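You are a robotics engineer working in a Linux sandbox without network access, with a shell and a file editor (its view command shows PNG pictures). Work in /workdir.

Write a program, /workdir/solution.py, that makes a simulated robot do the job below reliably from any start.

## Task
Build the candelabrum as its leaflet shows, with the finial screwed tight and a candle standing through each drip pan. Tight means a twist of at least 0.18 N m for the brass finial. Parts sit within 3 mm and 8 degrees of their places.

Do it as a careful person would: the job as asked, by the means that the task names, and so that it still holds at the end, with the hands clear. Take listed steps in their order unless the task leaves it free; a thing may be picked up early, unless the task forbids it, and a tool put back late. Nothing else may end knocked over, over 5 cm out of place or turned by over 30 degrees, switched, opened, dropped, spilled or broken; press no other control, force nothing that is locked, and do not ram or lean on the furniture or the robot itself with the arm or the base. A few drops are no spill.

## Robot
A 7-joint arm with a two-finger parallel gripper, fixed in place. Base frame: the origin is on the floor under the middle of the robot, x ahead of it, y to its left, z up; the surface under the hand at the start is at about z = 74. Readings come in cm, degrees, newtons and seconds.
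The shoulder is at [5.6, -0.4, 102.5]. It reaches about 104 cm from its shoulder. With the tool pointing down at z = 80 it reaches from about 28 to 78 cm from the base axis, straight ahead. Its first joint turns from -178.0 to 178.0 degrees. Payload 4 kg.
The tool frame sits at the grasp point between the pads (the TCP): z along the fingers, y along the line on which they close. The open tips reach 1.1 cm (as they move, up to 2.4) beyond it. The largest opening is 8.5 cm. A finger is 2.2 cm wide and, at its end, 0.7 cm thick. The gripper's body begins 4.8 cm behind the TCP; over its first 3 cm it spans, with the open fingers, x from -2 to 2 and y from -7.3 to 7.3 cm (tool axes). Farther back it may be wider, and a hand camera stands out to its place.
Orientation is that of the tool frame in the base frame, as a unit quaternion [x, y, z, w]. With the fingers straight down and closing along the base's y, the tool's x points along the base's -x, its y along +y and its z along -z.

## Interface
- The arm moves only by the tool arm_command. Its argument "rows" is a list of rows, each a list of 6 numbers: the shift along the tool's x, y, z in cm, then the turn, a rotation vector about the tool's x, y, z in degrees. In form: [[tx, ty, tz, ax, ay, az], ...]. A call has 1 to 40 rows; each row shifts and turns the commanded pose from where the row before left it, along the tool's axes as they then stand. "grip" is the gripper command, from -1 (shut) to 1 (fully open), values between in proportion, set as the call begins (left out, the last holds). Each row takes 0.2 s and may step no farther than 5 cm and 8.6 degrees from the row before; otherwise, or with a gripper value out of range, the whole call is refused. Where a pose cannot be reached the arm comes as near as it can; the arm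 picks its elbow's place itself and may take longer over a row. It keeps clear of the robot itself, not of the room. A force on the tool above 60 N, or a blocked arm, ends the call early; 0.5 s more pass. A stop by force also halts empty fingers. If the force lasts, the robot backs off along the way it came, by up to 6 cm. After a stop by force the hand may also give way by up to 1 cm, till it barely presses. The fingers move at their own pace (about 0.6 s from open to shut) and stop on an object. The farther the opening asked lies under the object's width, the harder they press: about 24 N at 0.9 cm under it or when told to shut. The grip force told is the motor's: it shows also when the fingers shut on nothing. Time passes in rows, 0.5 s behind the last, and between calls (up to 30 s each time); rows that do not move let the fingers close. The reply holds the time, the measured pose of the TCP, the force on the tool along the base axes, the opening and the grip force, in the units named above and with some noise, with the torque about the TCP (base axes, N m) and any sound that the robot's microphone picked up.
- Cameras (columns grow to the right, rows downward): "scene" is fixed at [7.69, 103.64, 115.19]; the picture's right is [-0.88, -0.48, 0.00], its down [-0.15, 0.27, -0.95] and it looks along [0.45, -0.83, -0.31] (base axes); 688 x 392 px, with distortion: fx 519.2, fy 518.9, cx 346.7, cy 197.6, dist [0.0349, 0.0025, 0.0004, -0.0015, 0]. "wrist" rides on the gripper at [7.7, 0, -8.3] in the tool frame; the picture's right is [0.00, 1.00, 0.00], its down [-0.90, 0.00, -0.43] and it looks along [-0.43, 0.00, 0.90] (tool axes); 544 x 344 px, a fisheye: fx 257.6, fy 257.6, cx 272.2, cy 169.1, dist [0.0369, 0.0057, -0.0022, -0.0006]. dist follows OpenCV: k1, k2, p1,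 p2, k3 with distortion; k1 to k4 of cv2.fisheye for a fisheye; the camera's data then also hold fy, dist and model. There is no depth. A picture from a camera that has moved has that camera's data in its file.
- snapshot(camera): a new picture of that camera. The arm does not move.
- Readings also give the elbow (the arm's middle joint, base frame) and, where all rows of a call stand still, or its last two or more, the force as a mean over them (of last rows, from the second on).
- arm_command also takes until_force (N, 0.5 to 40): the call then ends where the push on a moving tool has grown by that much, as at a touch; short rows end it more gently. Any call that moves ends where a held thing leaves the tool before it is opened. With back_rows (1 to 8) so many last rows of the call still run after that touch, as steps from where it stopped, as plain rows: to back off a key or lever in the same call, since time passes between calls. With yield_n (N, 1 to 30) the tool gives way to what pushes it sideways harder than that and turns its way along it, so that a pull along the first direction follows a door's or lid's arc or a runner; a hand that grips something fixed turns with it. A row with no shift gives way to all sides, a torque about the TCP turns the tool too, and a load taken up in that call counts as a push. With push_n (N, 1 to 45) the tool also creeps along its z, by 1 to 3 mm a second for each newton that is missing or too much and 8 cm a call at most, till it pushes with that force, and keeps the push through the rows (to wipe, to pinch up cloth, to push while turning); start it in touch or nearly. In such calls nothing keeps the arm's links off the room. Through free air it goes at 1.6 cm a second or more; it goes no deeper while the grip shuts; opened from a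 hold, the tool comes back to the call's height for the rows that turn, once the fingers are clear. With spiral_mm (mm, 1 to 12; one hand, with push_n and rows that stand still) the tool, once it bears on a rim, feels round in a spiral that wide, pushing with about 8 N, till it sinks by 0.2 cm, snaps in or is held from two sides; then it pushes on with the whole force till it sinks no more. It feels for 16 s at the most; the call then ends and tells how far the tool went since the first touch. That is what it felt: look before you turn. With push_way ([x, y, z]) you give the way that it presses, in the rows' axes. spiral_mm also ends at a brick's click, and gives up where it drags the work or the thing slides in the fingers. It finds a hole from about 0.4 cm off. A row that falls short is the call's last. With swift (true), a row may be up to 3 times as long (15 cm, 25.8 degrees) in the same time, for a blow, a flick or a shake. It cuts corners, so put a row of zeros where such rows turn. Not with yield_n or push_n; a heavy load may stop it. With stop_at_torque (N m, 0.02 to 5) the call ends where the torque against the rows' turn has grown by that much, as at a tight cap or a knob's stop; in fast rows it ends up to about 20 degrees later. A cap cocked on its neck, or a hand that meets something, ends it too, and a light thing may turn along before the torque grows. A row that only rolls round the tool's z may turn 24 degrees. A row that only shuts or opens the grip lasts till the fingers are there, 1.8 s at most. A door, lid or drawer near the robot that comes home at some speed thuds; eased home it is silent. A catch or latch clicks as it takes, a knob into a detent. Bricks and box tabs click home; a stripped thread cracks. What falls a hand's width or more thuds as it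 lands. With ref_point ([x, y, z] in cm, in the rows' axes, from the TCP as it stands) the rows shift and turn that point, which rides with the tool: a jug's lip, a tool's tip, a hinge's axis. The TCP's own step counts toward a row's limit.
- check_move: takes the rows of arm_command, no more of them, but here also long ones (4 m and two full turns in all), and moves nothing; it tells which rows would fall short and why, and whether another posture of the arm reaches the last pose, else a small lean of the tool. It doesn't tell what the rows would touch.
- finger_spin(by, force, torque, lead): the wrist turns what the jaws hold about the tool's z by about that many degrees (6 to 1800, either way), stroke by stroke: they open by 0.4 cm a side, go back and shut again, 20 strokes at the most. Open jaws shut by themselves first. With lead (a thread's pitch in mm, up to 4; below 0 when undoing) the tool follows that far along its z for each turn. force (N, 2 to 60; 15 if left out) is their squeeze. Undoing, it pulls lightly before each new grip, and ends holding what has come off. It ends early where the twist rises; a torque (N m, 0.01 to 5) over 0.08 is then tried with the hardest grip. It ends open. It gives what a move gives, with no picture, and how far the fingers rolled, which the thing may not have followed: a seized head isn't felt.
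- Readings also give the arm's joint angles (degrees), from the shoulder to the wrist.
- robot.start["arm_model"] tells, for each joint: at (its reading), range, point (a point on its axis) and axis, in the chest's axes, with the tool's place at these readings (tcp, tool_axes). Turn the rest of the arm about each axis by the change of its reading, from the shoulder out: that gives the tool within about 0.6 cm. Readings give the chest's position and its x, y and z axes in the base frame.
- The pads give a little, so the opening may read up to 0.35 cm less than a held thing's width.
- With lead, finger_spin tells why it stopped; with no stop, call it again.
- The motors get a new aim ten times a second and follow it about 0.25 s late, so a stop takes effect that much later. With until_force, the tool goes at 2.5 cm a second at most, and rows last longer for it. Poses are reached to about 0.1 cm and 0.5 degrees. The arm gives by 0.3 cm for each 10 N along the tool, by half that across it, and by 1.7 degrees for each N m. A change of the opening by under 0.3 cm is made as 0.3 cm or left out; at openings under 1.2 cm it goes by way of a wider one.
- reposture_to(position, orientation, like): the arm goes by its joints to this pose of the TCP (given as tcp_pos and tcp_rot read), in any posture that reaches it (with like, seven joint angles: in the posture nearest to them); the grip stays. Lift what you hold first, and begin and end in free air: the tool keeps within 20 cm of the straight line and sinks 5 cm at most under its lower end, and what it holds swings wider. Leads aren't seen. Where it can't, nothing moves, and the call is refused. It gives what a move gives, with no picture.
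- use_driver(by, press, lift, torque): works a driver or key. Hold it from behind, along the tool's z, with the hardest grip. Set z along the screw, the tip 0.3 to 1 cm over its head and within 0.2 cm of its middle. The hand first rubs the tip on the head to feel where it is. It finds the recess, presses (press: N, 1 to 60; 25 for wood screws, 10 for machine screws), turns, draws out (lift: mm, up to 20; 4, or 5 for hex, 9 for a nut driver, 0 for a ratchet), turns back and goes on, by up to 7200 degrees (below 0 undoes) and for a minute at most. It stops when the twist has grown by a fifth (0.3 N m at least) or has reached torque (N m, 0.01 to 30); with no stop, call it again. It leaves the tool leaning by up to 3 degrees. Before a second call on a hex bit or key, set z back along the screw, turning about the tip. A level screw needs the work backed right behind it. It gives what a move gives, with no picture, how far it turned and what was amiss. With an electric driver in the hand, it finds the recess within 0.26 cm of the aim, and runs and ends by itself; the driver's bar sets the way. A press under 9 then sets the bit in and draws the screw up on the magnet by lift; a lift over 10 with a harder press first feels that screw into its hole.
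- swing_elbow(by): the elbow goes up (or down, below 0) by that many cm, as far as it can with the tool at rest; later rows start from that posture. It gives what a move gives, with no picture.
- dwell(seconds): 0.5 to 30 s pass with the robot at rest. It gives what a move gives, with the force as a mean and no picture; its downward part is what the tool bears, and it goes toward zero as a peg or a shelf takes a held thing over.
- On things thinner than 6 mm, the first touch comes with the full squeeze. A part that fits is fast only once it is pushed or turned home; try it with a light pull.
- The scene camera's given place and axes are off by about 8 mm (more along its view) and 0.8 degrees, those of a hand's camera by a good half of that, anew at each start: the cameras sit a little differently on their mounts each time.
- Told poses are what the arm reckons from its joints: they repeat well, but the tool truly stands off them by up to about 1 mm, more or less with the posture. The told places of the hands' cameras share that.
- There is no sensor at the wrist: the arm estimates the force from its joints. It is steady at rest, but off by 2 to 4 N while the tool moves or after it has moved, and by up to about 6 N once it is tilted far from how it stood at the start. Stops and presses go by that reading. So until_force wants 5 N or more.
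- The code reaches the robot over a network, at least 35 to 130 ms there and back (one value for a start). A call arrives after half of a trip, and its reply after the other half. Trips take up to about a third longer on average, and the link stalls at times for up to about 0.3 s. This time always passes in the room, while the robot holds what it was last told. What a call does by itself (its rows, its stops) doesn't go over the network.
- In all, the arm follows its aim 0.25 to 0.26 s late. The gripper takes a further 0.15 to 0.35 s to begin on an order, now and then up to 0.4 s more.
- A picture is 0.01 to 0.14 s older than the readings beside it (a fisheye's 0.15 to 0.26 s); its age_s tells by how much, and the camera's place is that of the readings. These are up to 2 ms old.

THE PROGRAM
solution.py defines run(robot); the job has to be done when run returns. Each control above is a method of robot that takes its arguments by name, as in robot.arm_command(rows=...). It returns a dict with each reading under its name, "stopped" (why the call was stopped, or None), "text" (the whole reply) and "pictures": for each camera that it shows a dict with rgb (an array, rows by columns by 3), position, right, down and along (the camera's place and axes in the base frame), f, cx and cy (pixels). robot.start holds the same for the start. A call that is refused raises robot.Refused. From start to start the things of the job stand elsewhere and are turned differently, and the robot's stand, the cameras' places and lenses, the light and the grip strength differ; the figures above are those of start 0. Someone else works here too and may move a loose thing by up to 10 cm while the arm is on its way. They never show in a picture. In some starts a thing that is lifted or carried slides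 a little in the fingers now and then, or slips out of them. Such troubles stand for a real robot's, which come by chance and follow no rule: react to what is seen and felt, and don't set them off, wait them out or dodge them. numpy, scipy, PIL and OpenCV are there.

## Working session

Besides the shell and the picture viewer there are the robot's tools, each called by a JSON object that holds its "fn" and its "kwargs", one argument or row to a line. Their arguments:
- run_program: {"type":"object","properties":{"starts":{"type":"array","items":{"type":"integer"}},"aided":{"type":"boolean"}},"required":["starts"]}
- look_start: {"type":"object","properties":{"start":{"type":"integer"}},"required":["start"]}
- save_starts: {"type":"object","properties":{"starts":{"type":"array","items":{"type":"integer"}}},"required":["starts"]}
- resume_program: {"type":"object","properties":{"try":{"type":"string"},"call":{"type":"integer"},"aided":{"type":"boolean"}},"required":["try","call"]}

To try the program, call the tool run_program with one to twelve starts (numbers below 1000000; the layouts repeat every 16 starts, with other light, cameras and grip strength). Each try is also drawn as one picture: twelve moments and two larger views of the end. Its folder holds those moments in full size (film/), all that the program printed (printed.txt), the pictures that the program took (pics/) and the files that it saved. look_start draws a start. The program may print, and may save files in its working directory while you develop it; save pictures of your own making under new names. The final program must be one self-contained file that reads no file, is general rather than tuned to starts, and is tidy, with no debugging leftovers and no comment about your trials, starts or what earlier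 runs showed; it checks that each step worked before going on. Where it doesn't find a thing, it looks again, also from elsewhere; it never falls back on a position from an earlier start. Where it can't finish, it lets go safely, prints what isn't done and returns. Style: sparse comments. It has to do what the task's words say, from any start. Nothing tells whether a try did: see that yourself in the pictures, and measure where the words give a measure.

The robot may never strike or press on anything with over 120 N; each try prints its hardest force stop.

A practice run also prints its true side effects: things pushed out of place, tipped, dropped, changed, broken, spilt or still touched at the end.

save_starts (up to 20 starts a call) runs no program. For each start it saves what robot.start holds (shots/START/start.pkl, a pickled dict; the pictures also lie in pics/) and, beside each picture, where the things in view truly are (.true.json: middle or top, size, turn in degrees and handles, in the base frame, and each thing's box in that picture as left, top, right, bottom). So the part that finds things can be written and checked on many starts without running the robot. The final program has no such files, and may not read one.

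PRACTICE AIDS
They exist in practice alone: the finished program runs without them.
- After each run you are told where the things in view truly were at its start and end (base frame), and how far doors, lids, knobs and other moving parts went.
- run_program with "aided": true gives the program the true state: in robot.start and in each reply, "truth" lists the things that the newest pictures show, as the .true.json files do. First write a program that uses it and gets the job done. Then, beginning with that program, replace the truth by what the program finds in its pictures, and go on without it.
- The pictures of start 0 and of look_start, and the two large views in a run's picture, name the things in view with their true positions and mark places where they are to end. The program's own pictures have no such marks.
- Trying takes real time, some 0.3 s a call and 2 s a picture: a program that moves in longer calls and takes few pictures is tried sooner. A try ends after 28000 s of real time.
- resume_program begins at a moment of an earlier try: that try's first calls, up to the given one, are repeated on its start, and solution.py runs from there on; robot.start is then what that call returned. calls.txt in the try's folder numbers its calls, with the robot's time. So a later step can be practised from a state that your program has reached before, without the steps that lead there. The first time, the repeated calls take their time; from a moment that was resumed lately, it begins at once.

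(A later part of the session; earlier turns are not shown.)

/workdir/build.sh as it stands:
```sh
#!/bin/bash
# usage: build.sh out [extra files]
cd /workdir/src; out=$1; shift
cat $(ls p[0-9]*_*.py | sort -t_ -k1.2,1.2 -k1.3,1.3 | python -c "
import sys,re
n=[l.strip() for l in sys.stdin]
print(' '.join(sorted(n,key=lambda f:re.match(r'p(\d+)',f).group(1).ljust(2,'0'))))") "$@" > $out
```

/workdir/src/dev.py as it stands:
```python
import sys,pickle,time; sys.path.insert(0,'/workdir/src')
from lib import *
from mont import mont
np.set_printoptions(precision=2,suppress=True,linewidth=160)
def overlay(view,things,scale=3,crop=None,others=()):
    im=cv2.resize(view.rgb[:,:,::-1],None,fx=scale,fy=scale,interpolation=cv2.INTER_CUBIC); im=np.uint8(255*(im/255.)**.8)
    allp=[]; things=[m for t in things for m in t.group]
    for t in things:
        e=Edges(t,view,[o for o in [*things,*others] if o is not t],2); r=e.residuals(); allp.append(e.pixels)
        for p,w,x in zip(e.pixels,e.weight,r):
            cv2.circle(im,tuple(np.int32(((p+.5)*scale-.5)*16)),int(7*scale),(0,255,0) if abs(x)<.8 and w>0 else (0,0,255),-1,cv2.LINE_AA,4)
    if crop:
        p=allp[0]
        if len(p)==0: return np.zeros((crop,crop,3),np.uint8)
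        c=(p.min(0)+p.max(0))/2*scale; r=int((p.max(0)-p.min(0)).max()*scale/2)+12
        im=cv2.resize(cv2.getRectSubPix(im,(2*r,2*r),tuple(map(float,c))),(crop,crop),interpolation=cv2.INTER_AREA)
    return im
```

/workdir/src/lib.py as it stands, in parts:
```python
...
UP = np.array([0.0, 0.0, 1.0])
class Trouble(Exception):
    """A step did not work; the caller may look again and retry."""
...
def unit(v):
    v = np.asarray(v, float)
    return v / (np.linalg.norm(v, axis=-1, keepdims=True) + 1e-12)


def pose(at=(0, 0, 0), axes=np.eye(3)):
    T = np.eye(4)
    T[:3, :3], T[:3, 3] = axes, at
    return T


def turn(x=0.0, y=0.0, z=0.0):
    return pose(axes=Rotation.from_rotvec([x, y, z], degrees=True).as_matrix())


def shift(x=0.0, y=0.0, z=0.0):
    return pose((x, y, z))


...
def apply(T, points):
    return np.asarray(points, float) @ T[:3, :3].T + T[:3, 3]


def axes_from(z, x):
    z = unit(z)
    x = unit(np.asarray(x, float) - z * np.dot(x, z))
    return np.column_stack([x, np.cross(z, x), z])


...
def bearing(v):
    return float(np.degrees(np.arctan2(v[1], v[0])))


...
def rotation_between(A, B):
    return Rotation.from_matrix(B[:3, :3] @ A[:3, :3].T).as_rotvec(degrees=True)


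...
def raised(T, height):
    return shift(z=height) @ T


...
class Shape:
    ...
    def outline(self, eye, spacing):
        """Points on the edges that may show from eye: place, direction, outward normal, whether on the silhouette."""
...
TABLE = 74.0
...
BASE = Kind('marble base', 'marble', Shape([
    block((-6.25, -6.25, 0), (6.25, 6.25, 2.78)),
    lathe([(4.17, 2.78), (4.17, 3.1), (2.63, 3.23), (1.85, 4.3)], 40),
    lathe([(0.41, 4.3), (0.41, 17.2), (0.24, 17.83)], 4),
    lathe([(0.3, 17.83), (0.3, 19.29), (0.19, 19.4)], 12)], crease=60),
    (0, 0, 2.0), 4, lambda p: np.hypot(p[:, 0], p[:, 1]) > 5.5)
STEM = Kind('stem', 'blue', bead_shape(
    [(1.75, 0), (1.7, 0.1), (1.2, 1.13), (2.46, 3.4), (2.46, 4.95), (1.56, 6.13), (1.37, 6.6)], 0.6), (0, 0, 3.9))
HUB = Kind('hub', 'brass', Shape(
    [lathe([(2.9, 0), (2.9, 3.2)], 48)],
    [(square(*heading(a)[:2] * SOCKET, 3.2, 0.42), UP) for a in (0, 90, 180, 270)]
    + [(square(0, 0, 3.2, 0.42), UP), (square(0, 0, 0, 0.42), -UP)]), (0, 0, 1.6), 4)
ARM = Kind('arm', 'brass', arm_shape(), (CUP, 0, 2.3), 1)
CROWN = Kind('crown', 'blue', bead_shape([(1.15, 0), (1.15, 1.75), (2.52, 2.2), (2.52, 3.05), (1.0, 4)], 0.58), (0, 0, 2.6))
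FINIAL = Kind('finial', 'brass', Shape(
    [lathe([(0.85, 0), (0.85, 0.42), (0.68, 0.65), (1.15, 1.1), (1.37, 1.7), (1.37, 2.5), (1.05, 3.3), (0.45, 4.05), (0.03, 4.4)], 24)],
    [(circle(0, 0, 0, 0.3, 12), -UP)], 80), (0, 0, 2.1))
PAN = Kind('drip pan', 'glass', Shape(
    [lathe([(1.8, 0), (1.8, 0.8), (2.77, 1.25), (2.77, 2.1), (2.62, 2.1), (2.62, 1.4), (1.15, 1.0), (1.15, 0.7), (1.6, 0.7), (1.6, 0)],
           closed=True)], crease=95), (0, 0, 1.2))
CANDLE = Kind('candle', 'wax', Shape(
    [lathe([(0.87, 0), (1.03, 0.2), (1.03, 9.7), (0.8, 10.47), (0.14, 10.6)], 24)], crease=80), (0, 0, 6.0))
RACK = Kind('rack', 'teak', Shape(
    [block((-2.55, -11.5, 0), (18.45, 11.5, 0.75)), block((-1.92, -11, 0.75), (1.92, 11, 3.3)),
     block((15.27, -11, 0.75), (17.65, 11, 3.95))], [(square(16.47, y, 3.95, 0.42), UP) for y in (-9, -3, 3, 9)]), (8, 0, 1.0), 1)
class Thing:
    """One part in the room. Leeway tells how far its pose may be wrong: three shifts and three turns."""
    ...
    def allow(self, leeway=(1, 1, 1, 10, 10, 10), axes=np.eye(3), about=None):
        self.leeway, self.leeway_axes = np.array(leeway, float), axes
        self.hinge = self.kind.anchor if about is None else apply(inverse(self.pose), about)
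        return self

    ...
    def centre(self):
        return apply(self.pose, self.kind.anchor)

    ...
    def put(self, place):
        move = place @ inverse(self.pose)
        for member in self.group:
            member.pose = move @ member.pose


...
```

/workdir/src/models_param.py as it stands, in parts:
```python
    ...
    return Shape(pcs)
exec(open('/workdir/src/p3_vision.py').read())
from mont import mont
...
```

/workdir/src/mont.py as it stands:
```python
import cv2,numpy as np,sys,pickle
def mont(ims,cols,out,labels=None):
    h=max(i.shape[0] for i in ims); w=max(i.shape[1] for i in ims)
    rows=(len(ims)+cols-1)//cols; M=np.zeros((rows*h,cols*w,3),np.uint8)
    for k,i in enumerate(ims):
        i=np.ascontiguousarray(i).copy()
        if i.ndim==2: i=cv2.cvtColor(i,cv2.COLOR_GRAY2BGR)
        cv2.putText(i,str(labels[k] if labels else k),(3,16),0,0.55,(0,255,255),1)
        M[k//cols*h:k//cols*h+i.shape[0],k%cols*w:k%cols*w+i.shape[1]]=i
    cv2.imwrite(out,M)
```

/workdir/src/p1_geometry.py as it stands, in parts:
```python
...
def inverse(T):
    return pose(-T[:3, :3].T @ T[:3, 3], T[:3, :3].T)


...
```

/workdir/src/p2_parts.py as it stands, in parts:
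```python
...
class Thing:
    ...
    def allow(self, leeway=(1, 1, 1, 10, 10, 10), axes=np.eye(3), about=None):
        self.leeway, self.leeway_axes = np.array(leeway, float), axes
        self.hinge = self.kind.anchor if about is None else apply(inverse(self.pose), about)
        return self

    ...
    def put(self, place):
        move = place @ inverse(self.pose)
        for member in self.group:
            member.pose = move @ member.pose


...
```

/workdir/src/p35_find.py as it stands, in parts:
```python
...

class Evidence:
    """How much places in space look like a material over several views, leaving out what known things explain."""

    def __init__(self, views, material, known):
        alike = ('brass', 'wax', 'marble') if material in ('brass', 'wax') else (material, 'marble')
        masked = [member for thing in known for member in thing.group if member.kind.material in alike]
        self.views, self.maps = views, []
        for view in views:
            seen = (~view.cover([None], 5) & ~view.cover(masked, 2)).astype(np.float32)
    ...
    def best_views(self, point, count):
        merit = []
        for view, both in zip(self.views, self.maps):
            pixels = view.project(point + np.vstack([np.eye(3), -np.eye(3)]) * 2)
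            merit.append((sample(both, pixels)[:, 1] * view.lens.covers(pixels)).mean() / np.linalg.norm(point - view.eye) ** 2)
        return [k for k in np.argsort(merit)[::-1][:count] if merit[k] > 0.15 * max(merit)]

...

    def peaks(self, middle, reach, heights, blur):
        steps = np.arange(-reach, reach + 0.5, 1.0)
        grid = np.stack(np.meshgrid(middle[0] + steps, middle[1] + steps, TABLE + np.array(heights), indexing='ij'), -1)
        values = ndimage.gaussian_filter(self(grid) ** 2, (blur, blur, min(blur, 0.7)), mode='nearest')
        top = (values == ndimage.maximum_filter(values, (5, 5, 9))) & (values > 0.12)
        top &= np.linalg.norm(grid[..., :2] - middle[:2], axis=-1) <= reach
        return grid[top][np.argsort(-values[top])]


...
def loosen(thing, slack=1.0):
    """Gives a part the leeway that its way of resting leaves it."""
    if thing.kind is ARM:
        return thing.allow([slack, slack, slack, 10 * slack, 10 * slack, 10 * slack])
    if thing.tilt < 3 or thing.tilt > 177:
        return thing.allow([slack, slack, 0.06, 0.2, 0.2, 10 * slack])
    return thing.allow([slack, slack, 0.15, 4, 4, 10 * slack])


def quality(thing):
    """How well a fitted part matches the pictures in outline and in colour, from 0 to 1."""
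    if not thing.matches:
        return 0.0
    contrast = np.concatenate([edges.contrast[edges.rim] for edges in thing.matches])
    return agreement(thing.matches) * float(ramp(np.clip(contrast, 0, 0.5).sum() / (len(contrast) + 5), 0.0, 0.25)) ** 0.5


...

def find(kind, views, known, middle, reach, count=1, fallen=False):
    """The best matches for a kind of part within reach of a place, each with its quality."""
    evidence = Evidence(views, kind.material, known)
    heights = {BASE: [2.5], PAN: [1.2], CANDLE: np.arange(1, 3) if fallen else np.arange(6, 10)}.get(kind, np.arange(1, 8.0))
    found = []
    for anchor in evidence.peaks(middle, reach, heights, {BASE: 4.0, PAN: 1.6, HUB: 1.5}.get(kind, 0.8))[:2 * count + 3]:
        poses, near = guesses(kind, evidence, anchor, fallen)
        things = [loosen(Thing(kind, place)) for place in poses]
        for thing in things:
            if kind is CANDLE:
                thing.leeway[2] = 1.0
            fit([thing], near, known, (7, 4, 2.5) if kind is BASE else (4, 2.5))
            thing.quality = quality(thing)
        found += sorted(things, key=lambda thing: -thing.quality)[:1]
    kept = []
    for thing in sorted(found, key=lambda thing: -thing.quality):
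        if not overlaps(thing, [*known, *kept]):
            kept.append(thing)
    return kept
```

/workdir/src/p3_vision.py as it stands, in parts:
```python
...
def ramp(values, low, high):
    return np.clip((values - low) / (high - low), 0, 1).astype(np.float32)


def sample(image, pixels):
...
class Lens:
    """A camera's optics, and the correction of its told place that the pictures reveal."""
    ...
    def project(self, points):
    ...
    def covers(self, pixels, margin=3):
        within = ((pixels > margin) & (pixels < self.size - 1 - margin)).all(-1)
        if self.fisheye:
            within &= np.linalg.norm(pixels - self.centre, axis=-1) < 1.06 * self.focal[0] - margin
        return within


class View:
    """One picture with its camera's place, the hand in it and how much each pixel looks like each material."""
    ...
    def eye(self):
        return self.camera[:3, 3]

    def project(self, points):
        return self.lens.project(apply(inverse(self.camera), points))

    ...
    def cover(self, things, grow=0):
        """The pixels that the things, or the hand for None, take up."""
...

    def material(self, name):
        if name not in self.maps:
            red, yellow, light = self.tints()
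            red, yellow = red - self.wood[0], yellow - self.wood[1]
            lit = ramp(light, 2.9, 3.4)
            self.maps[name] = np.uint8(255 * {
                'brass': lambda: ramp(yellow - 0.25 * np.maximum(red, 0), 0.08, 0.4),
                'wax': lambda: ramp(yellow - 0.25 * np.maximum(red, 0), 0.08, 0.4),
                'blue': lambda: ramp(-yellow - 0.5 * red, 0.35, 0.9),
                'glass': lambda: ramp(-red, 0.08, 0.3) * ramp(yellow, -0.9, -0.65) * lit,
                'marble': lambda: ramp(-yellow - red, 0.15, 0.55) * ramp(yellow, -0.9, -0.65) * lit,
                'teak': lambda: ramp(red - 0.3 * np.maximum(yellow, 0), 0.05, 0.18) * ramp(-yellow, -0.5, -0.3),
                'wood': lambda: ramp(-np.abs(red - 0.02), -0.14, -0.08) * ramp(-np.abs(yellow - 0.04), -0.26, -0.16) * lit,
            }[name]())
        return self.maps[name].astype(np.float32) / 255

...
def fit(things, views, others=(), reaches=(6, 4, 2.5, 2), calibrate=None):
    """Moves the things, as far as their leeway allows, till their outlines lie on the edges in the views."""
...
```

View /workdir/v/a.png

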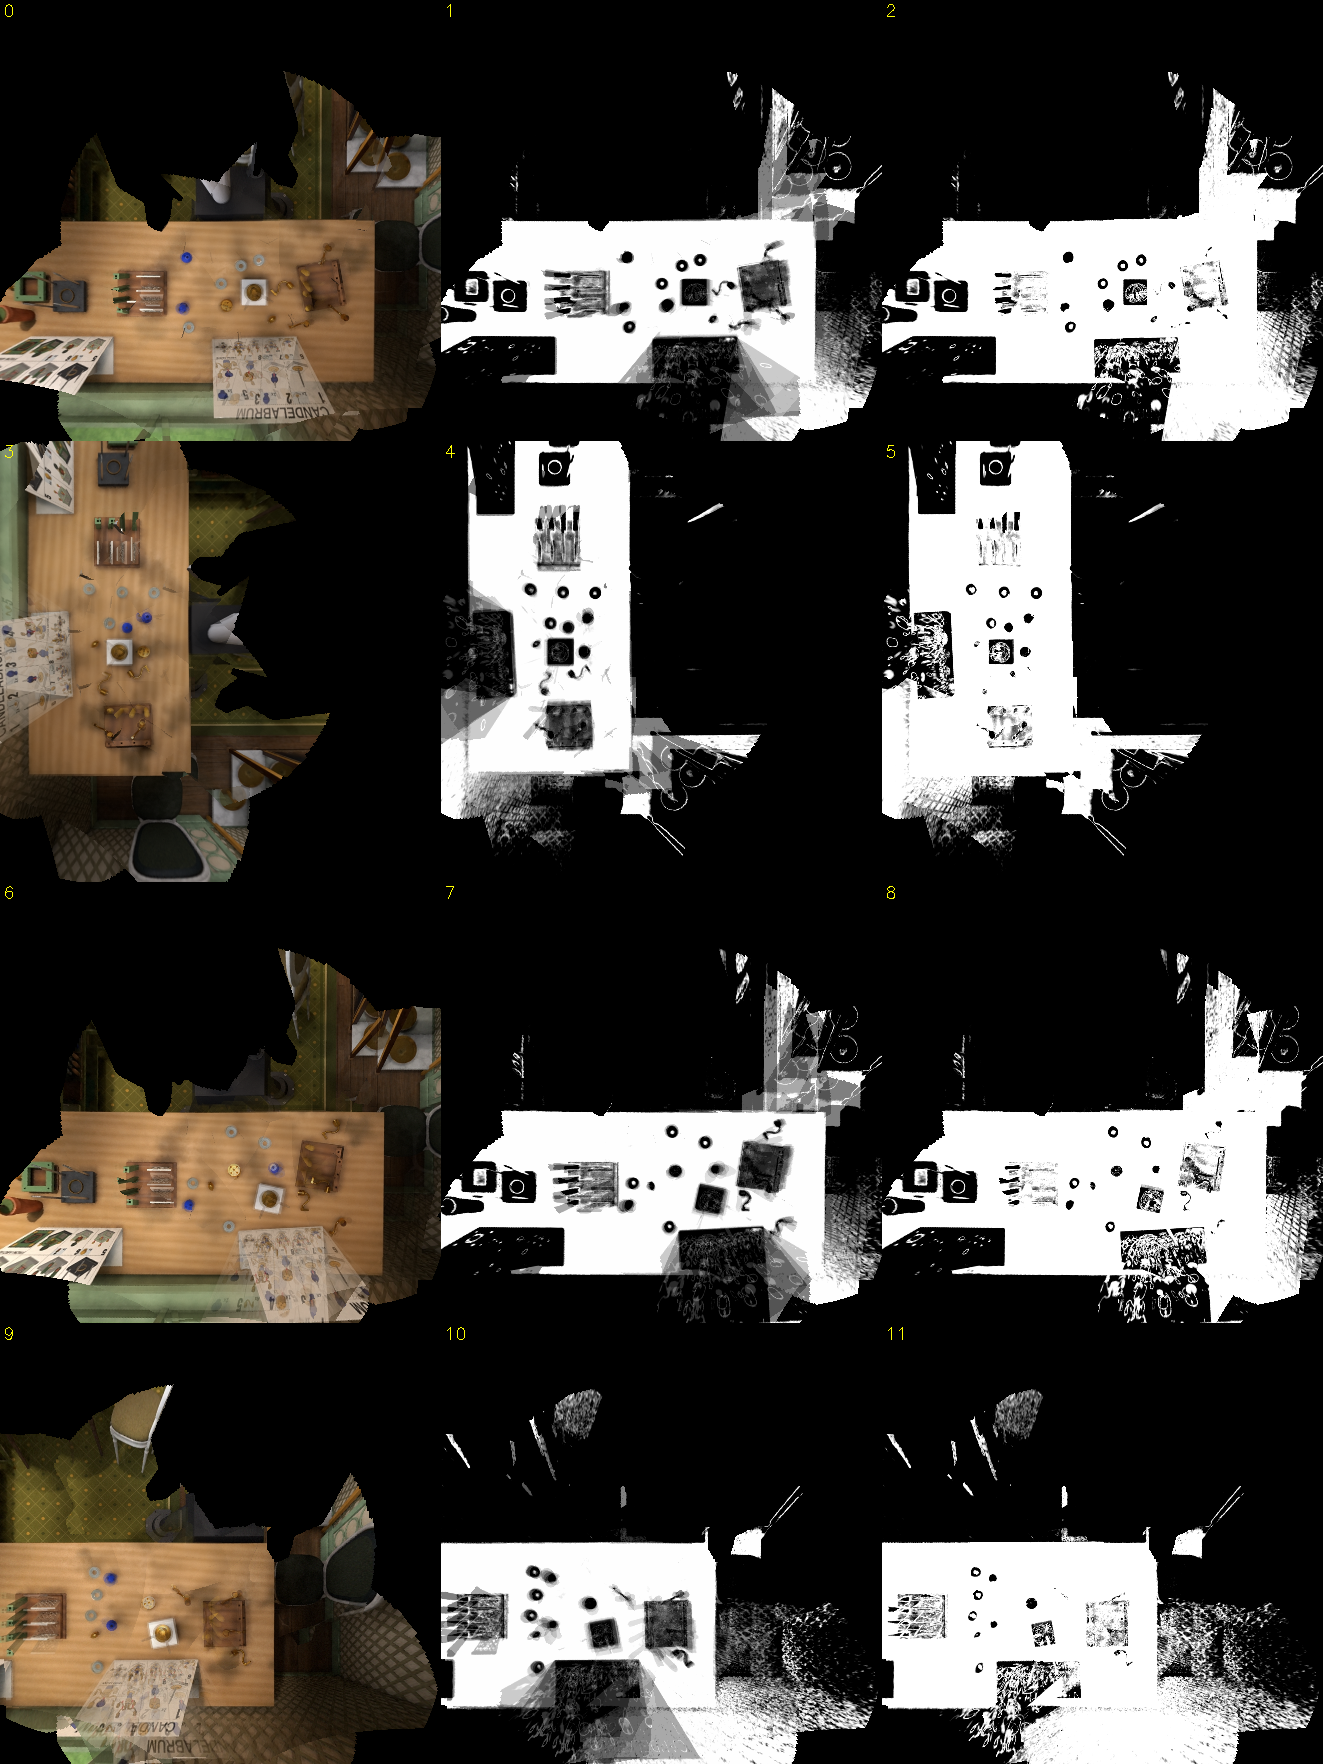

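```bash
cd /workdir/src; python - <<'E'
s=open('p3_vision.py').read()
s=s.replace("""ramp(-np.abs(yellow - 0.04), -0.26, -0.16) * lit,""","""ramp(-np.abs(yellow - 0.04), -0.24, -0.14)
                * ramp(light - self.table_light(red, yellow, light), -0.75, -0.55),""")
s=s.replace('''    def material(self, name):''','''    @staticmethod
    def table_light(red, yellow, light):
        return np.percentile(np.r_[light[(np.abs(red) < 0.1) & (np.abs(yellow) < 0.15)], 4.0], 75)

    def material(self, name):''')
open('p3_vision.py','w').write(s)
s=open('p35_find.py').read()
s=s.replace('''class Evidence:''','''class Bench:
    """The table top as the views show it: its outline, its bare places and whatever stands on it besides the parts."""

    def __init__(self, views, middle):
        steps = np.arange(-80, 80.5, 1.0)
        self.cells = np.stack(np.meshgrid(middle[0] + steps, middle[1] + steps, [TABLE], indexing='ij'), -1)[:, :, 0]
        self.views = views
        wood, seen = self.votes(self.cells, [])
        solid = ndimage.binary_opening(wood > 0.6 * seen + 0.1, iterations=3)
        labels, count = ndimage.label(solid)
        if not count:
            raise Trouble('no table in view')
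        top = labels == np.argmax(np.bincount(labels[solid]))
        self.outline = cv2.boxPoints(cv2.minAreaRect(np.float32(self.cells[top][:, :2])))
        self.clutter = np.zeros((0, 3))

    def inside(self, points, margin=0.0):
        corner, sides = self.outline[1], self.outline[[0, 2]] - self.outline[1]
        along = (points[..., :2] - corner) @ unit(sides).T
        return ((along > margin) & (along < np.linalg.norm(sides, axis=1) - margin)).all(-1)

    def votes(self, points, things):
        """In how many views there is bare table behind each point, and in how many it shows at all."""
        total = np.zeros(points.shape[:-1] + (2,), np.float32)
        for view in self.views:
            seen = ~view.cover([None], 5) & ~view.cover(things, 3)
            pixels = view.project(points)
            steep = unit(points - view.eye)[..., 2] < -0.3
            both = np.dstack([cv2.blur(view.material('wood'), (3, 3)) * seen, seen]).astype(np.float32)
            total += sample(both, pixels) * (view.lens.covers(pixels) & steep)[..., None]
        return total[..., 0], total[..., 1]

    def survey_clutter(self, things):
        wood, seen = self.votes(self.cells, [member for thing in things for member in thing.group])
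        taken = (wood < 0.45 * seen) & (seen > 0.5) & self.inside(self.cells, 2)
        taken = ndimage.binary_opening(ndimage.binary_closing(taken, iterations=2), iterations=1)
        heights = np.arange(0, 29.0)
        wood, seen = self.votes(self.cells[taken][:, None] + heights[:, None] * UP, [])
        filled = ndimage.uniform_filter1d(wood, 3, axis=1) < np.maximum(0.3 * seen, 0.8)
        self.heights = np.zeros(taken.shape)
        self.heights[taken] = np.cumprod(filled | (heights < 3), axis=1).sum(1)
        self.heights = ndimage.grey_closing(self.heights, size=3)
        layers = self.heights[..., None] > heights
        i, j, k = np.nonzero(layers & ~ndimage.binary_erosion(layers, border_value=0))
        self.clutter = self.cells[i, j] + (k[:, None] + 1) * UP


class Evidence:''')
s=s.replace("def peaks(self, middle, reach, heights, blur):","def peaks(self, bench, middle, reach, heights, blur):")
s=s.replace("        top &= np.linalg.norm(grid[..., :2] - middle[:2], axis=-1) <= reach","        top &= (np.linalg.norm(grid[..., :2] - middle[:2], axis=-1) <= reach) & bench.inside(grid, 1)")
s=s.replace("def find(kind, views, known, middle, reach,","def find(kind, views, known, bench, middle, reach,")
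s=s.replace("evidence.peaks(middle,","evidence.peaks(bench, middle,")
s=s.replace('''    """Gives a part the leeway that its way of resting leaves it."""
    if thing.kind is ARM:
        return thing.allow([slack, slack, slack, 10 * slack, 10 * slack, 10 * slack])
    if thing.tilt < 3 or thing.tilt > 177:
        return thing.allow([slack, slack, 0.06, 0.2, 0.2, 10 * slack])
    return thing.allow([slack, slack, 0.15, 4, 4, 10 * slack])
''','''    """Sets a part down as it must be resting, and gives it the leeway that is left."""
    if thing.kind is ARM:
        return thing.allow([slack, slack, slack, 10 * slack, 10 * slack, 10 * slack])
    if thing.kind is CANDLE and thing.tilt < 30:
        return thing.allow([slack, slack, 0.5, 1, 1, 1])
    level = thing.tilt < 8 or thing.tilt > 172
    if level:
        axes = axes_from(UP * np.sign(thing.pose[2, 2]), thing.pose[:3, 0])
        thing.put(pose(thing.centre - axes @ thing.kind.anchor, axes))
    thing.put(raised(thing.pose, TABLE - thing.bottom))
    return thing.allow([slack, slack, 0.03, 0.1, 0.1, 10 * slack] if level else [slack, slack, 0.1, 4, 4, 10 * slack])
''')
s=s.replace('''            if kind is CANDLE:
                thing.leeway[2] = 1.0
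''','')
s+='''

def find_rack(candles, views, known):
    """The rack that a row of standing candles is in; the candles ride on it."""
    places = np.array([candle.centre[:2] for candle in candles])
    middle = places.mean(0)
    row = bearing(np.linalg.svd(places - middle)[2][0])
    best = None
    for side in (90, -90):
        rack = Thing(RACK, pose((*middle, TABLE)) @ turn(z=row + side))
        rack.riders = [Thing(CANDLE, rack.pose @ shift(0, y, 1.2)) for y in (-9, -3, 3, 9)]
        fit([loosen(rack)], views, known, (5, 3, 2))
        rack.quality = quality(rack)
        best = rack if best is None or rack.quality > best.quality else best
    return best
'''
open('p35_find.py','w').write(s)
E
../build.sh lib.py
cat > t1.py <<'E'
from dev import *
ims=[]
for s in map(int,sys.argv[2:]):
    L=pickle.load(open(f'/workdir/runs/{sys.argv[1]}_start{s}/log.pkl','rb'))
    lens=Lens(L[1][2]['pictures']['wrist'])
    views=[View(r['pictures'][c],lens,8.5) for t,c,r,_ in L[1:] if c=='wrist']
    w=np.median([v.wood for v in views],0)
    for v in views: v.wood=w
    tr={(t['name'],tuple(t['centre'])):t for _,_,r,_ in L for t in r['truth']}
    t0=time.time()
    known=[]; mid=np.mean([v.eye for v in views],0)
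    bench=Bench(views,mid)
    base=find(BASE,views,known,bench,mid,45)
    base=base[0]; known=[base]
    print(s,fit([loosen(base)],views,calibrate=lens),lens.error[:3,3],rotation_between(np.eye(4),lens.error),time.time()-t0)
    lens.masks.clear()
    for kind,n in ((STEM,1),(CROWN,1),(CANDLE,4),(HUB,1),(PAN,4),(ARM,4),(FINIAL,1)):
        f=find(kind,views,known,bench,base.centre,60,n)
        if kind is CANDLE:
            print('  c',[round(float(b.quality),2) for b in f[:6]])
            rack=find_rack(f[:4],views,known); known.append(rack); print('  rack',rack.pose[:3,3],rack.quality); continue
        def err(b):
            c=apply(b.pose,kind.shape.middle); k=min(tr,key=lambda k:np.linalg.norm(c-k[1])); return '%.2f/%d'%(np.linalg.norm(c-k[1]),b.tilt-tr[k]['tilt'])
        print('  ',kind.name,'%.1f'%(time.time()-t0),[(err(b),round(float(b.quality),2)) for b in f[:n+2]])
        known+=f[:n]
    fit([loosen(k) for k in known],views,reaches=(2.5,2),calibrate=lens); print(lens.error[:3,3],rotation_between(np.eye(4),lens.error))
    print([np.round(apply(b.pose,b.shape.middle)-min(tr,key=lambda k:np.linalg.norm(apply(b.pose,b.shape.middle)-k[1]))[1],2).tolist() for b in known if b.kind not in(RACK,FINIAL)])
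    bench.survey_clutter(known); print(len(bench.clutter),time.time()-t0)
    im=cv2.applyColorMap(np.uint8(bench.heights*8.7),cv2.COLORMAP_JET); im[~bench.inside(bench.cells)]=0
    im=cv2.resize(im,None,fx=4,fy=4,interpolation=0)
    for k in known:
        for m in k.group:
            for p in apply(m.pose,m.kind.skin)[::3]:
                q=((p-bench.cells[0,0]+.5)*4).astype(int); im[q[0],q[1]]=255
    ims.append(im)
mont(ims,2,'/workdir/v/a.png')
E
python t1.py 005 0 6 9 12
```

```text
0 [np.float64(0.1560026775902711)] [ 0.    0.18 -0.75] [-0.34  0.29 -0.07] 0.5681712627410889
   stem 0.9 [('0.41/0', 0.76), ('1.30/0', 0.34)]
   crown 1.1 [('0.19/0', 0.77)]
  c [0.62, 0.59, 0.59, 0.56, 0.25, 0.25]
  rack [53.85 42.14 73.91] 0.7393015333780201
   hub 3.4 [('0.33/0', 0.66), ('1.52/-83', 0.29), ('5.01/-3', 0.15)]
   drip pan 4.4 [('0.32/0', 0.61), ('0.15/0', 0.6), ('0.21/0', 0.58), ('0.17/0', 0.57), ('24.65/-3', 0.14), ('30.58/0', 0.12)]
   arm 6.6 [('0.29/1', 0.72), ('0.23/1', 0.71), ('0.31/-4', 0.7), ('0.20/0', 0.69), ('0.92/122', 0.35), ('0.82/11', 0.3)]
   finial 7.1 [('13.99/83', 0.48)]Traceback (most recent call last):
  File "/workdir/src/t1.py", line 26, in <module>
    fit([loosen(k) for k in known],views,reaches=(2.5,2),calibrate=lens); print(lens.error[:3,3],rotation_between(np.eye(4),lens.error))
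    ~~~^^^^^^^^^^^^^^^^^^^^^^^^^^^^^^^^^^^^^^^^^^^^^^^^^^^^^^^^^^^^^^^^^
  File "/workdir/src/lib.py", line 579, in fit
    pull[6 * k:6 * k + 6] -= stiffness @ np.r_[thing.pivot - pivot, rotation_between(start, thing.pose)]
                                                                    ~~~~~~~~~~~~~~~~^^^^^^^^^^^^^^^^^^^
  File "/workdir/src/lib.py", line 71, in rotation_between
    return Rotation.from_matrix(B[:3, :3] @ A[:3, :3].T).as_rotvec(degrees=True)
           ~~~~~~~~~~~~~~~~~~~~^^^^^^^^^^^^^^^^^^^^^^^^^
  File "scipy/spatial/transform/_rotation.pyx", line 1143, in scipy.spatial.transform._rotation.Rotation.from_matrix
ValueError: Non-positive determinant (left-handed or null coordinate frame) in rotation matrix 0: [[-0.  0. -0.]
 [ 0. -0.  0.]
 [ 0. -0.  0.]].
```

View /workdir/v/a.png

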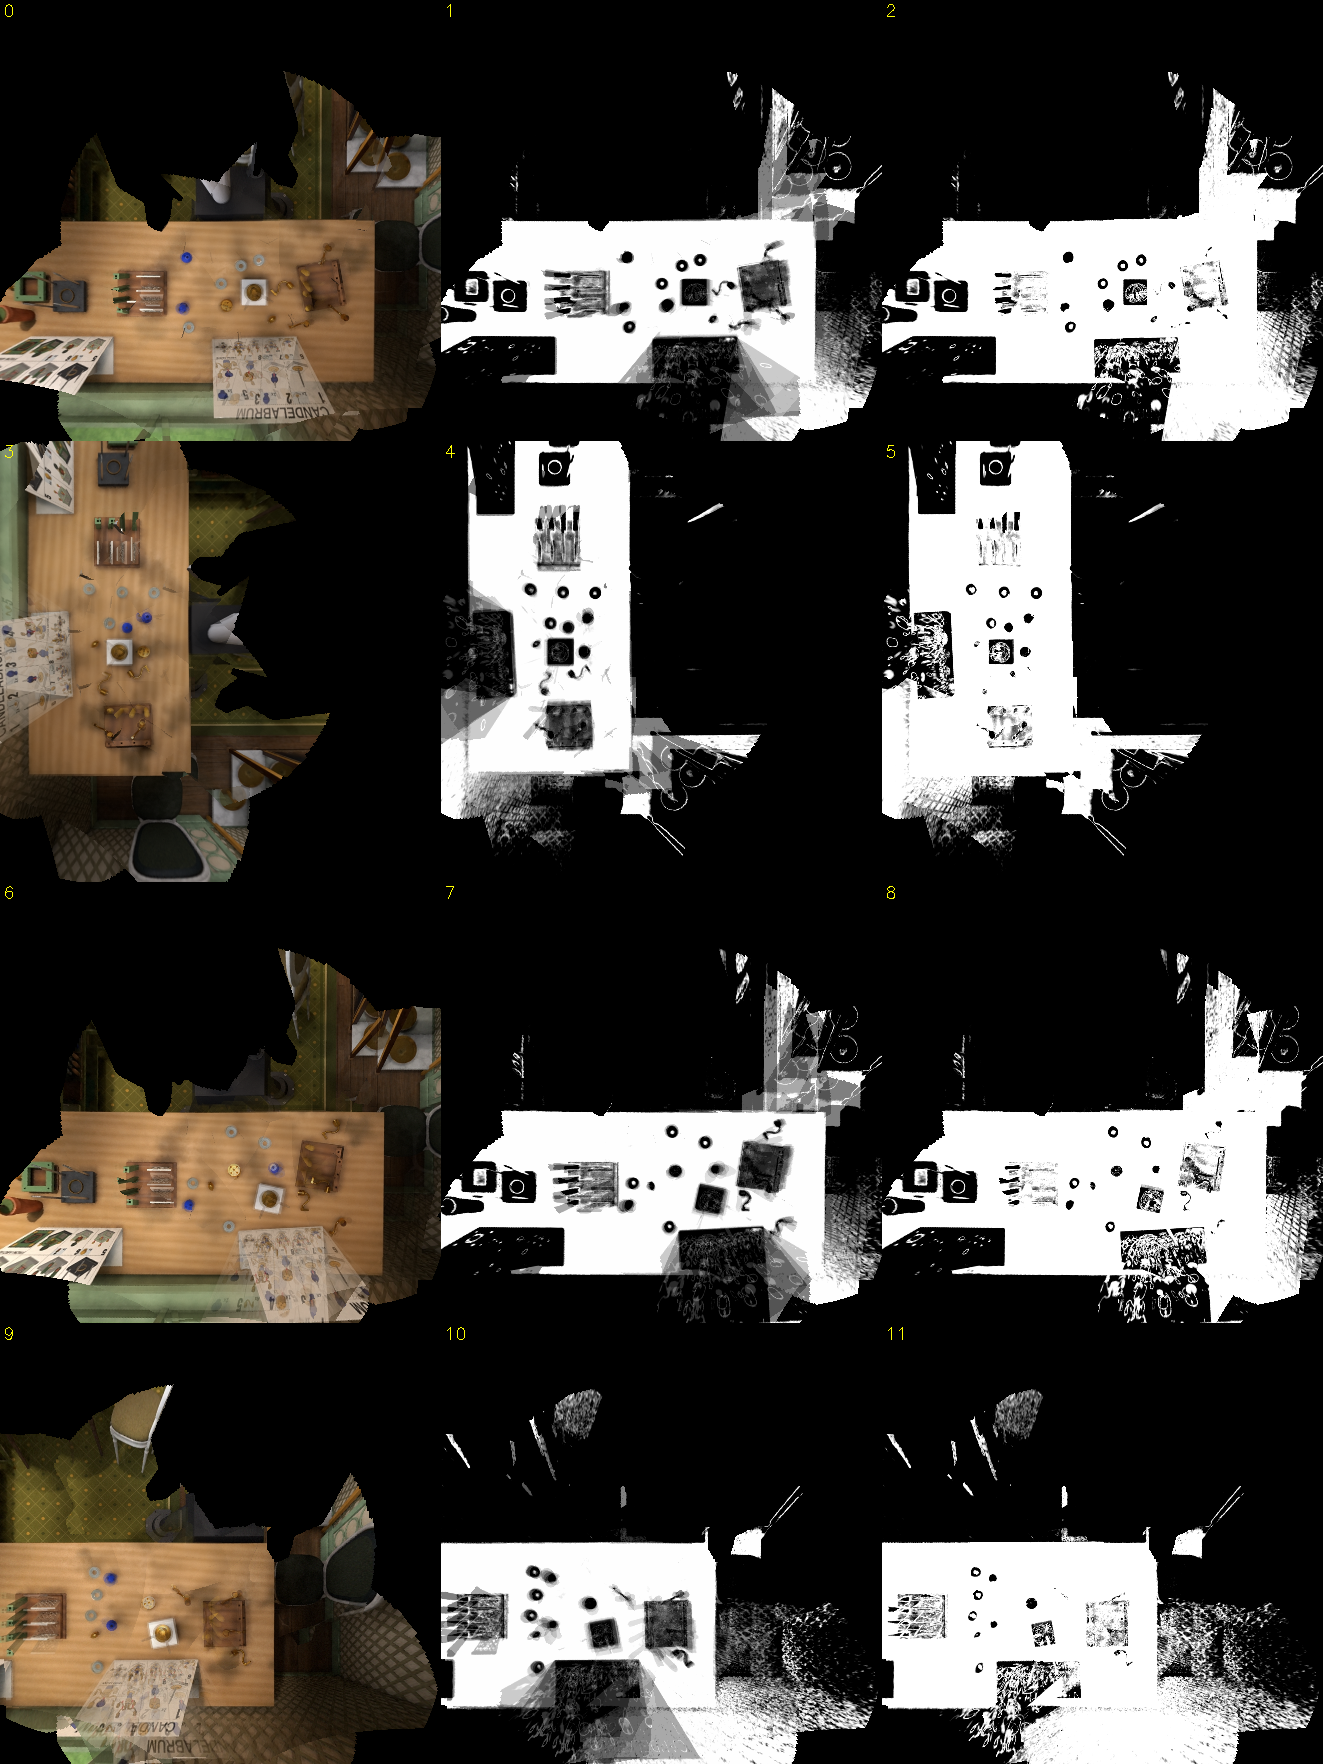

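```bash
cd /workdir/src; python - <<'E'
s=open('p2_parts.py').read()
s=s.replace('''        move = place @ inverse(self.pose)
        for member in self.group:
            member.pose = move @ member.pose
''','''        move = place @ np.linalg.inv(self.pose)
        for rider in self.riders:
            rider.pose = move @ rider.pose
        self.pose = place
''')
open('p2_parts.py','w').write(s)
s=open('p1_geometry.py').read()
s=s.replace('''    return pose(-T[:3, :3].T @ T[:3, 3], T[:3, :3].T)''','''    return np.linalg.inv(T)''')
open('p1_geometry.py','w').write(s)
s=open('p2_parts.py').read()
s=s.replace("np.linalg.inv(self.pose)","inverse(self.pose)")
open('p2_parts.py','w').write(s)
E
../build.sh lib.py; python t1.py 005 0 6 9 12
```

```text
0 [np.float64(0.8434738867840219)] [-0.01  0.19 -1.02] [-0.01  0.31 -0.07] 0.601060152053833
   stem 1.0 [('0.06/0', 0.81), ('1.33/0', 0.35)]
   crown 1.3 [('0.03/0', 0.77)]
  c [0.68, 0.63, 0.62, 0.6, 0.31, 0.24]
  rack [54.04 42.34 73.95] 0.821351087781989
   hub 3.9 [('0.06/0', 0.89), ('1.59/-83', 0.32), ('4.03/-10', 0.14)]
   drip pan 4.8 [('0.09/0', 0.72), ('0.08/0', 0.69), ('0.13/0', 0.66), ('0.03/0', 0.66), ('24.65/-3', 0.13), ('30.91/0', 0.12)]
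   arm 7.6 [('0.26/-2', 0.74), ('0.17/2', 0.73), ('0.06/0', 0.73), ('0.11/0', 0.73), ('0.86/124', 0.4), ('0.65/3', 0.32)]
   finial 8.0 [('13.80/82', 0.57)]
[-0.02  0.15 -1.08] [-0.13  0.33 -0.08]
[[0.02, -0.01, 0.02], [-0.09, 0.01, -0.0], [-0.0, 0.05, -0.01], [-0.05, 0.03, -0.02], [-0.05, 0.07, 0.05], [-0.0, 0.04, 0.05], [-0.11, 0.13, 0.03], [-0.05, 0.02, 0.02], [-0.03, 0.16, -0.12], [-0.08, 0.12, 0.08], [-0.02, 0.04, 0.13], [-0.02, 0.06, 0.06]]
9305 9.746337175369263
6 [np.float64(0.7699023594074639)] [ 0.35  0.4  -1.62] [-0.14 -0.22  0.27] 0.5077722072601318
   stem 1.0 [('0.13/0', 0.79), ('1.31/0', 0.31)]
   crown 1.3 [('0.12/0', 0.71)]
  c [0.69, 0.67, 0.65, 0.61, 0.23, 0.2]
  rack [ 43.71 -46.21  73.93] 0.8018754038632964
   hub 3.9 [('0.10/0', 0.65), ('5.77/-83', 0.16), ('12.56/0', 0.14)]
   drip pan 4.9 [('0.10/0', 0.71), ('0.08/0', 0.7), ('0.06/0', 0.67), ('0.12/0', 0.64), ('33.83/-83', 0.12), ('24.36/0', 0.12)]
   arm 7.2 [('0.23/3', 0.71), ('0.08/0', 0.71), ('0.30/0', 0.71), ('0.26/1', 0.58), ('0.89/34', 0.29), ('0.65/33', 0.28)]
   finial 7.7 [('12.80/105', 0.58)]
[ 0.34  0.45 -1.67] [-0.17 -0.18  0.27]
[[-0.07, 0.09, 0.03], [-0.09, 0.12, -0.0], [-0.05, 0.12, -0.01], [-0.04, 0.11, -0.01], [-0.1, 0.12, 0.03], [-0.03, 0.12, 0.04], [-0.03, 0.03, 0.05], [-0.08, 0.09, 0.02], [0.01, 0.19, -0.05], [-0.1, -0.0, 0.07], [-0.09, -0.1, -0.18], [-0.05, 0.03, -0.02]]
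9539 9.809297800064087
9 [np.float64(0.8254266564955108)] [ 0.14 -0.16 -0.65] [-0.32 -0.   -0.29] 0.6047806739807129
   stem 1.1 [('0.16/0', 0.84), ('1.34/0', 0.25)]
   crown 1.5 [('0.21/0', 0.72)]
  c [0.74, 0.68, 0.64, 0.6, 0.21, 0.19]
  rack [50.82 41.66 73.95] 0.8562589497520947
   hub 4.4 [('0.12/0', 0.7), ('1.31/-83', 0.28), ('1.28/-83', 0.23)]
   drip pan 5.1 [('0.20/0', 0.73), ('0.12/0', 0.7), ('0.11/0', 0.64), ('0.12/0', 0.63), ('21.16/-3', 0.15), ('30.99/-3', 0.14)]
   arm 8.0 [('0.21/0', 0.75), ('0.40/32', 0.52), ('0.98/75', 0.45), ('1.50/16', 0.37), ('1.69/144', 0.32), ('3.26/139', 0.31)]
   finial 9.0 [('9.00/101', 0.69), ('3.86/22', 0.55), ('3.00/4', 0.38)]
[ 0.13 -0.12 -0.69] [-0.33  0.01 -0.32]
[[-0.02, -0.19, 0.02], [-0.07, -0.15, -0.01], [-0.15, -0.16, -0.02], [-0.04, -0.12, -0.0], [-0.18, -0.11, 0.05], [-0.07, -0.07, 0.04], [-0.1, -0.09, 0.02], [-0.1, -0.04, 0.05], [0.09, -0.14, 0.03], [0.21, -0.25, 0.05], [-0.46, -0.6, 0.75], [0.94, 0.86, -0.5]]
10378 11.012785196304321
12 [np.float64(0.7968371984222847)] [-0.35 -0.16  0.03] [-0.32  0.48  0.04] 0.5427193641662598
   stem 1.0 [('0.18/0', 0.86), ('1.31/0', 0.27)]
   crown 1.3 [('0.19/0', 0.69)]
  c [0.73, 0.7, 0.69, 0.66, 0.31, 0.3]
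  rack [60.22 -5.94 73.95] 0.8290826964954452
   hub 4.2 [('0.11/0', 0.71), ('1.50/-83', 0.36), ('3.51/-10', 0.18)]
   drip pan 4.9 [('0.19/0', 0.69), ('0.14/0', 0.67), ('0.22/0', 0.67), ('0.10/0', 0.64), ('20.08/0', 0.15), ('30.35/0', 0.15)]
   arm 7.0 [('0.11/0', 0.69), ('0.24/1', 0.63), ('2.87/-23', 0.47), ('0.53/12', 0.34), ('0.26/146', 0.3), ('8.48/58', 0.26)]
   finial 8.2 [('9.60/103', 0.64), ('3.67/-3', 0.47), ('4.05/27', 0.42)]
[-0.38 -0.11 -0.03] [-0.31  0.52  0.07]
[[-0.01, -0.16, 0.03], [-0.16, -0.07, -0.01], [-0.19, -0.04, 0.0], [-0.07, -0.08, -0.01], [-0.21, 0.05, 0.02], [-0.14, 0.02, 0.04], [-0.22, 0.07, 0.03], [-0.15, 0.02, 0.03], [-0.0, -0.01, 0.03], [0.11, -0.1, 0.07], [-1.84, -1.81, 1.5], [-0.43, 0.3, 0.01]]
8137 10.142163753509521
```

```bash
cd /workdir/src; cat > t3.py <<'E'
from dev import *
def load(run,s):
    L=pickle.load(open(f'/workdir/runs/{run}_start{s}/log.pkl','rb'))
    lens=Lens(L[1][2]['pictures']['wrist'])
    views=[View(r['pictures'][c],lens,8.5) for t,c,r,_ in L[1:] if c=='wrist']
    w=np.median([v.wood for v in views],0)
    for v in views: v.wood=w
    tr={(t['name'],tuple(t['centre'])):t for _,_,r,_ in L for t in r['truth']}
    known=[]; mid=np.mean([v.eye for v in views],0)
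    bench=Bench(views,mid)
    base=find(BASE,views,known,bench,mid,45)[0]; known=[base]
    fit([loosen(base)],views,calibrate=lens); lens.masks.clear()
    for kind,n in ((STEM,1),(CROWN,1),(CANDLE,4),(HUB,1),(PAN,4)):
        f=find(kind,views,known,bench,base.centre,60,n)
        known+=[find_rack(f[:4],views,known)] if kind is CANDLE else f[:n]
    return views,known,bench,tr
if __name__=='__main__':
  ims=[]
  for s in (9,12):
    views,known,bench,tr=load('005',s)
    f=find(ARM,views,known,bench,known[0].centre,60,4)
    ev=Evidence(views,'brass',known)
    for k,t in tr.items():
        if 'candle arm' not in k[0]: continue
        c=np.array(k[1]); b=min(f,key=lambda b:np.linalg.norm(apply(b.pose,ARM.shape.middle)-c))
        if b.quality>.6: continue
        for i in ev.best_views(c,3):
            v=views[i]; p=v.project(c); r=int(9*257/np.linalg.norm(c-v.eye))
            im=overlay(v,[b],3); ims.append(cv2.resize(cv2.getRectSubPix(im,(6*r,6*r),tuple(p*3)),(260,260)))
            ims.append(cv2.resize(cv2.getRectSubPix(np.uint8(255*np.dstack([ev.maps[i][...,0],ev.maps[i][...,0],ev.maps[i][...,0]+.3*(1-ev.maps[i][...,1])]).clip(0,1)),(2*r,2*r),tuple(p)),(260,260)))
  mont(ims,6,'/workdir/v/a.png')
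E
python t3.py
```

```text
(no output)
```

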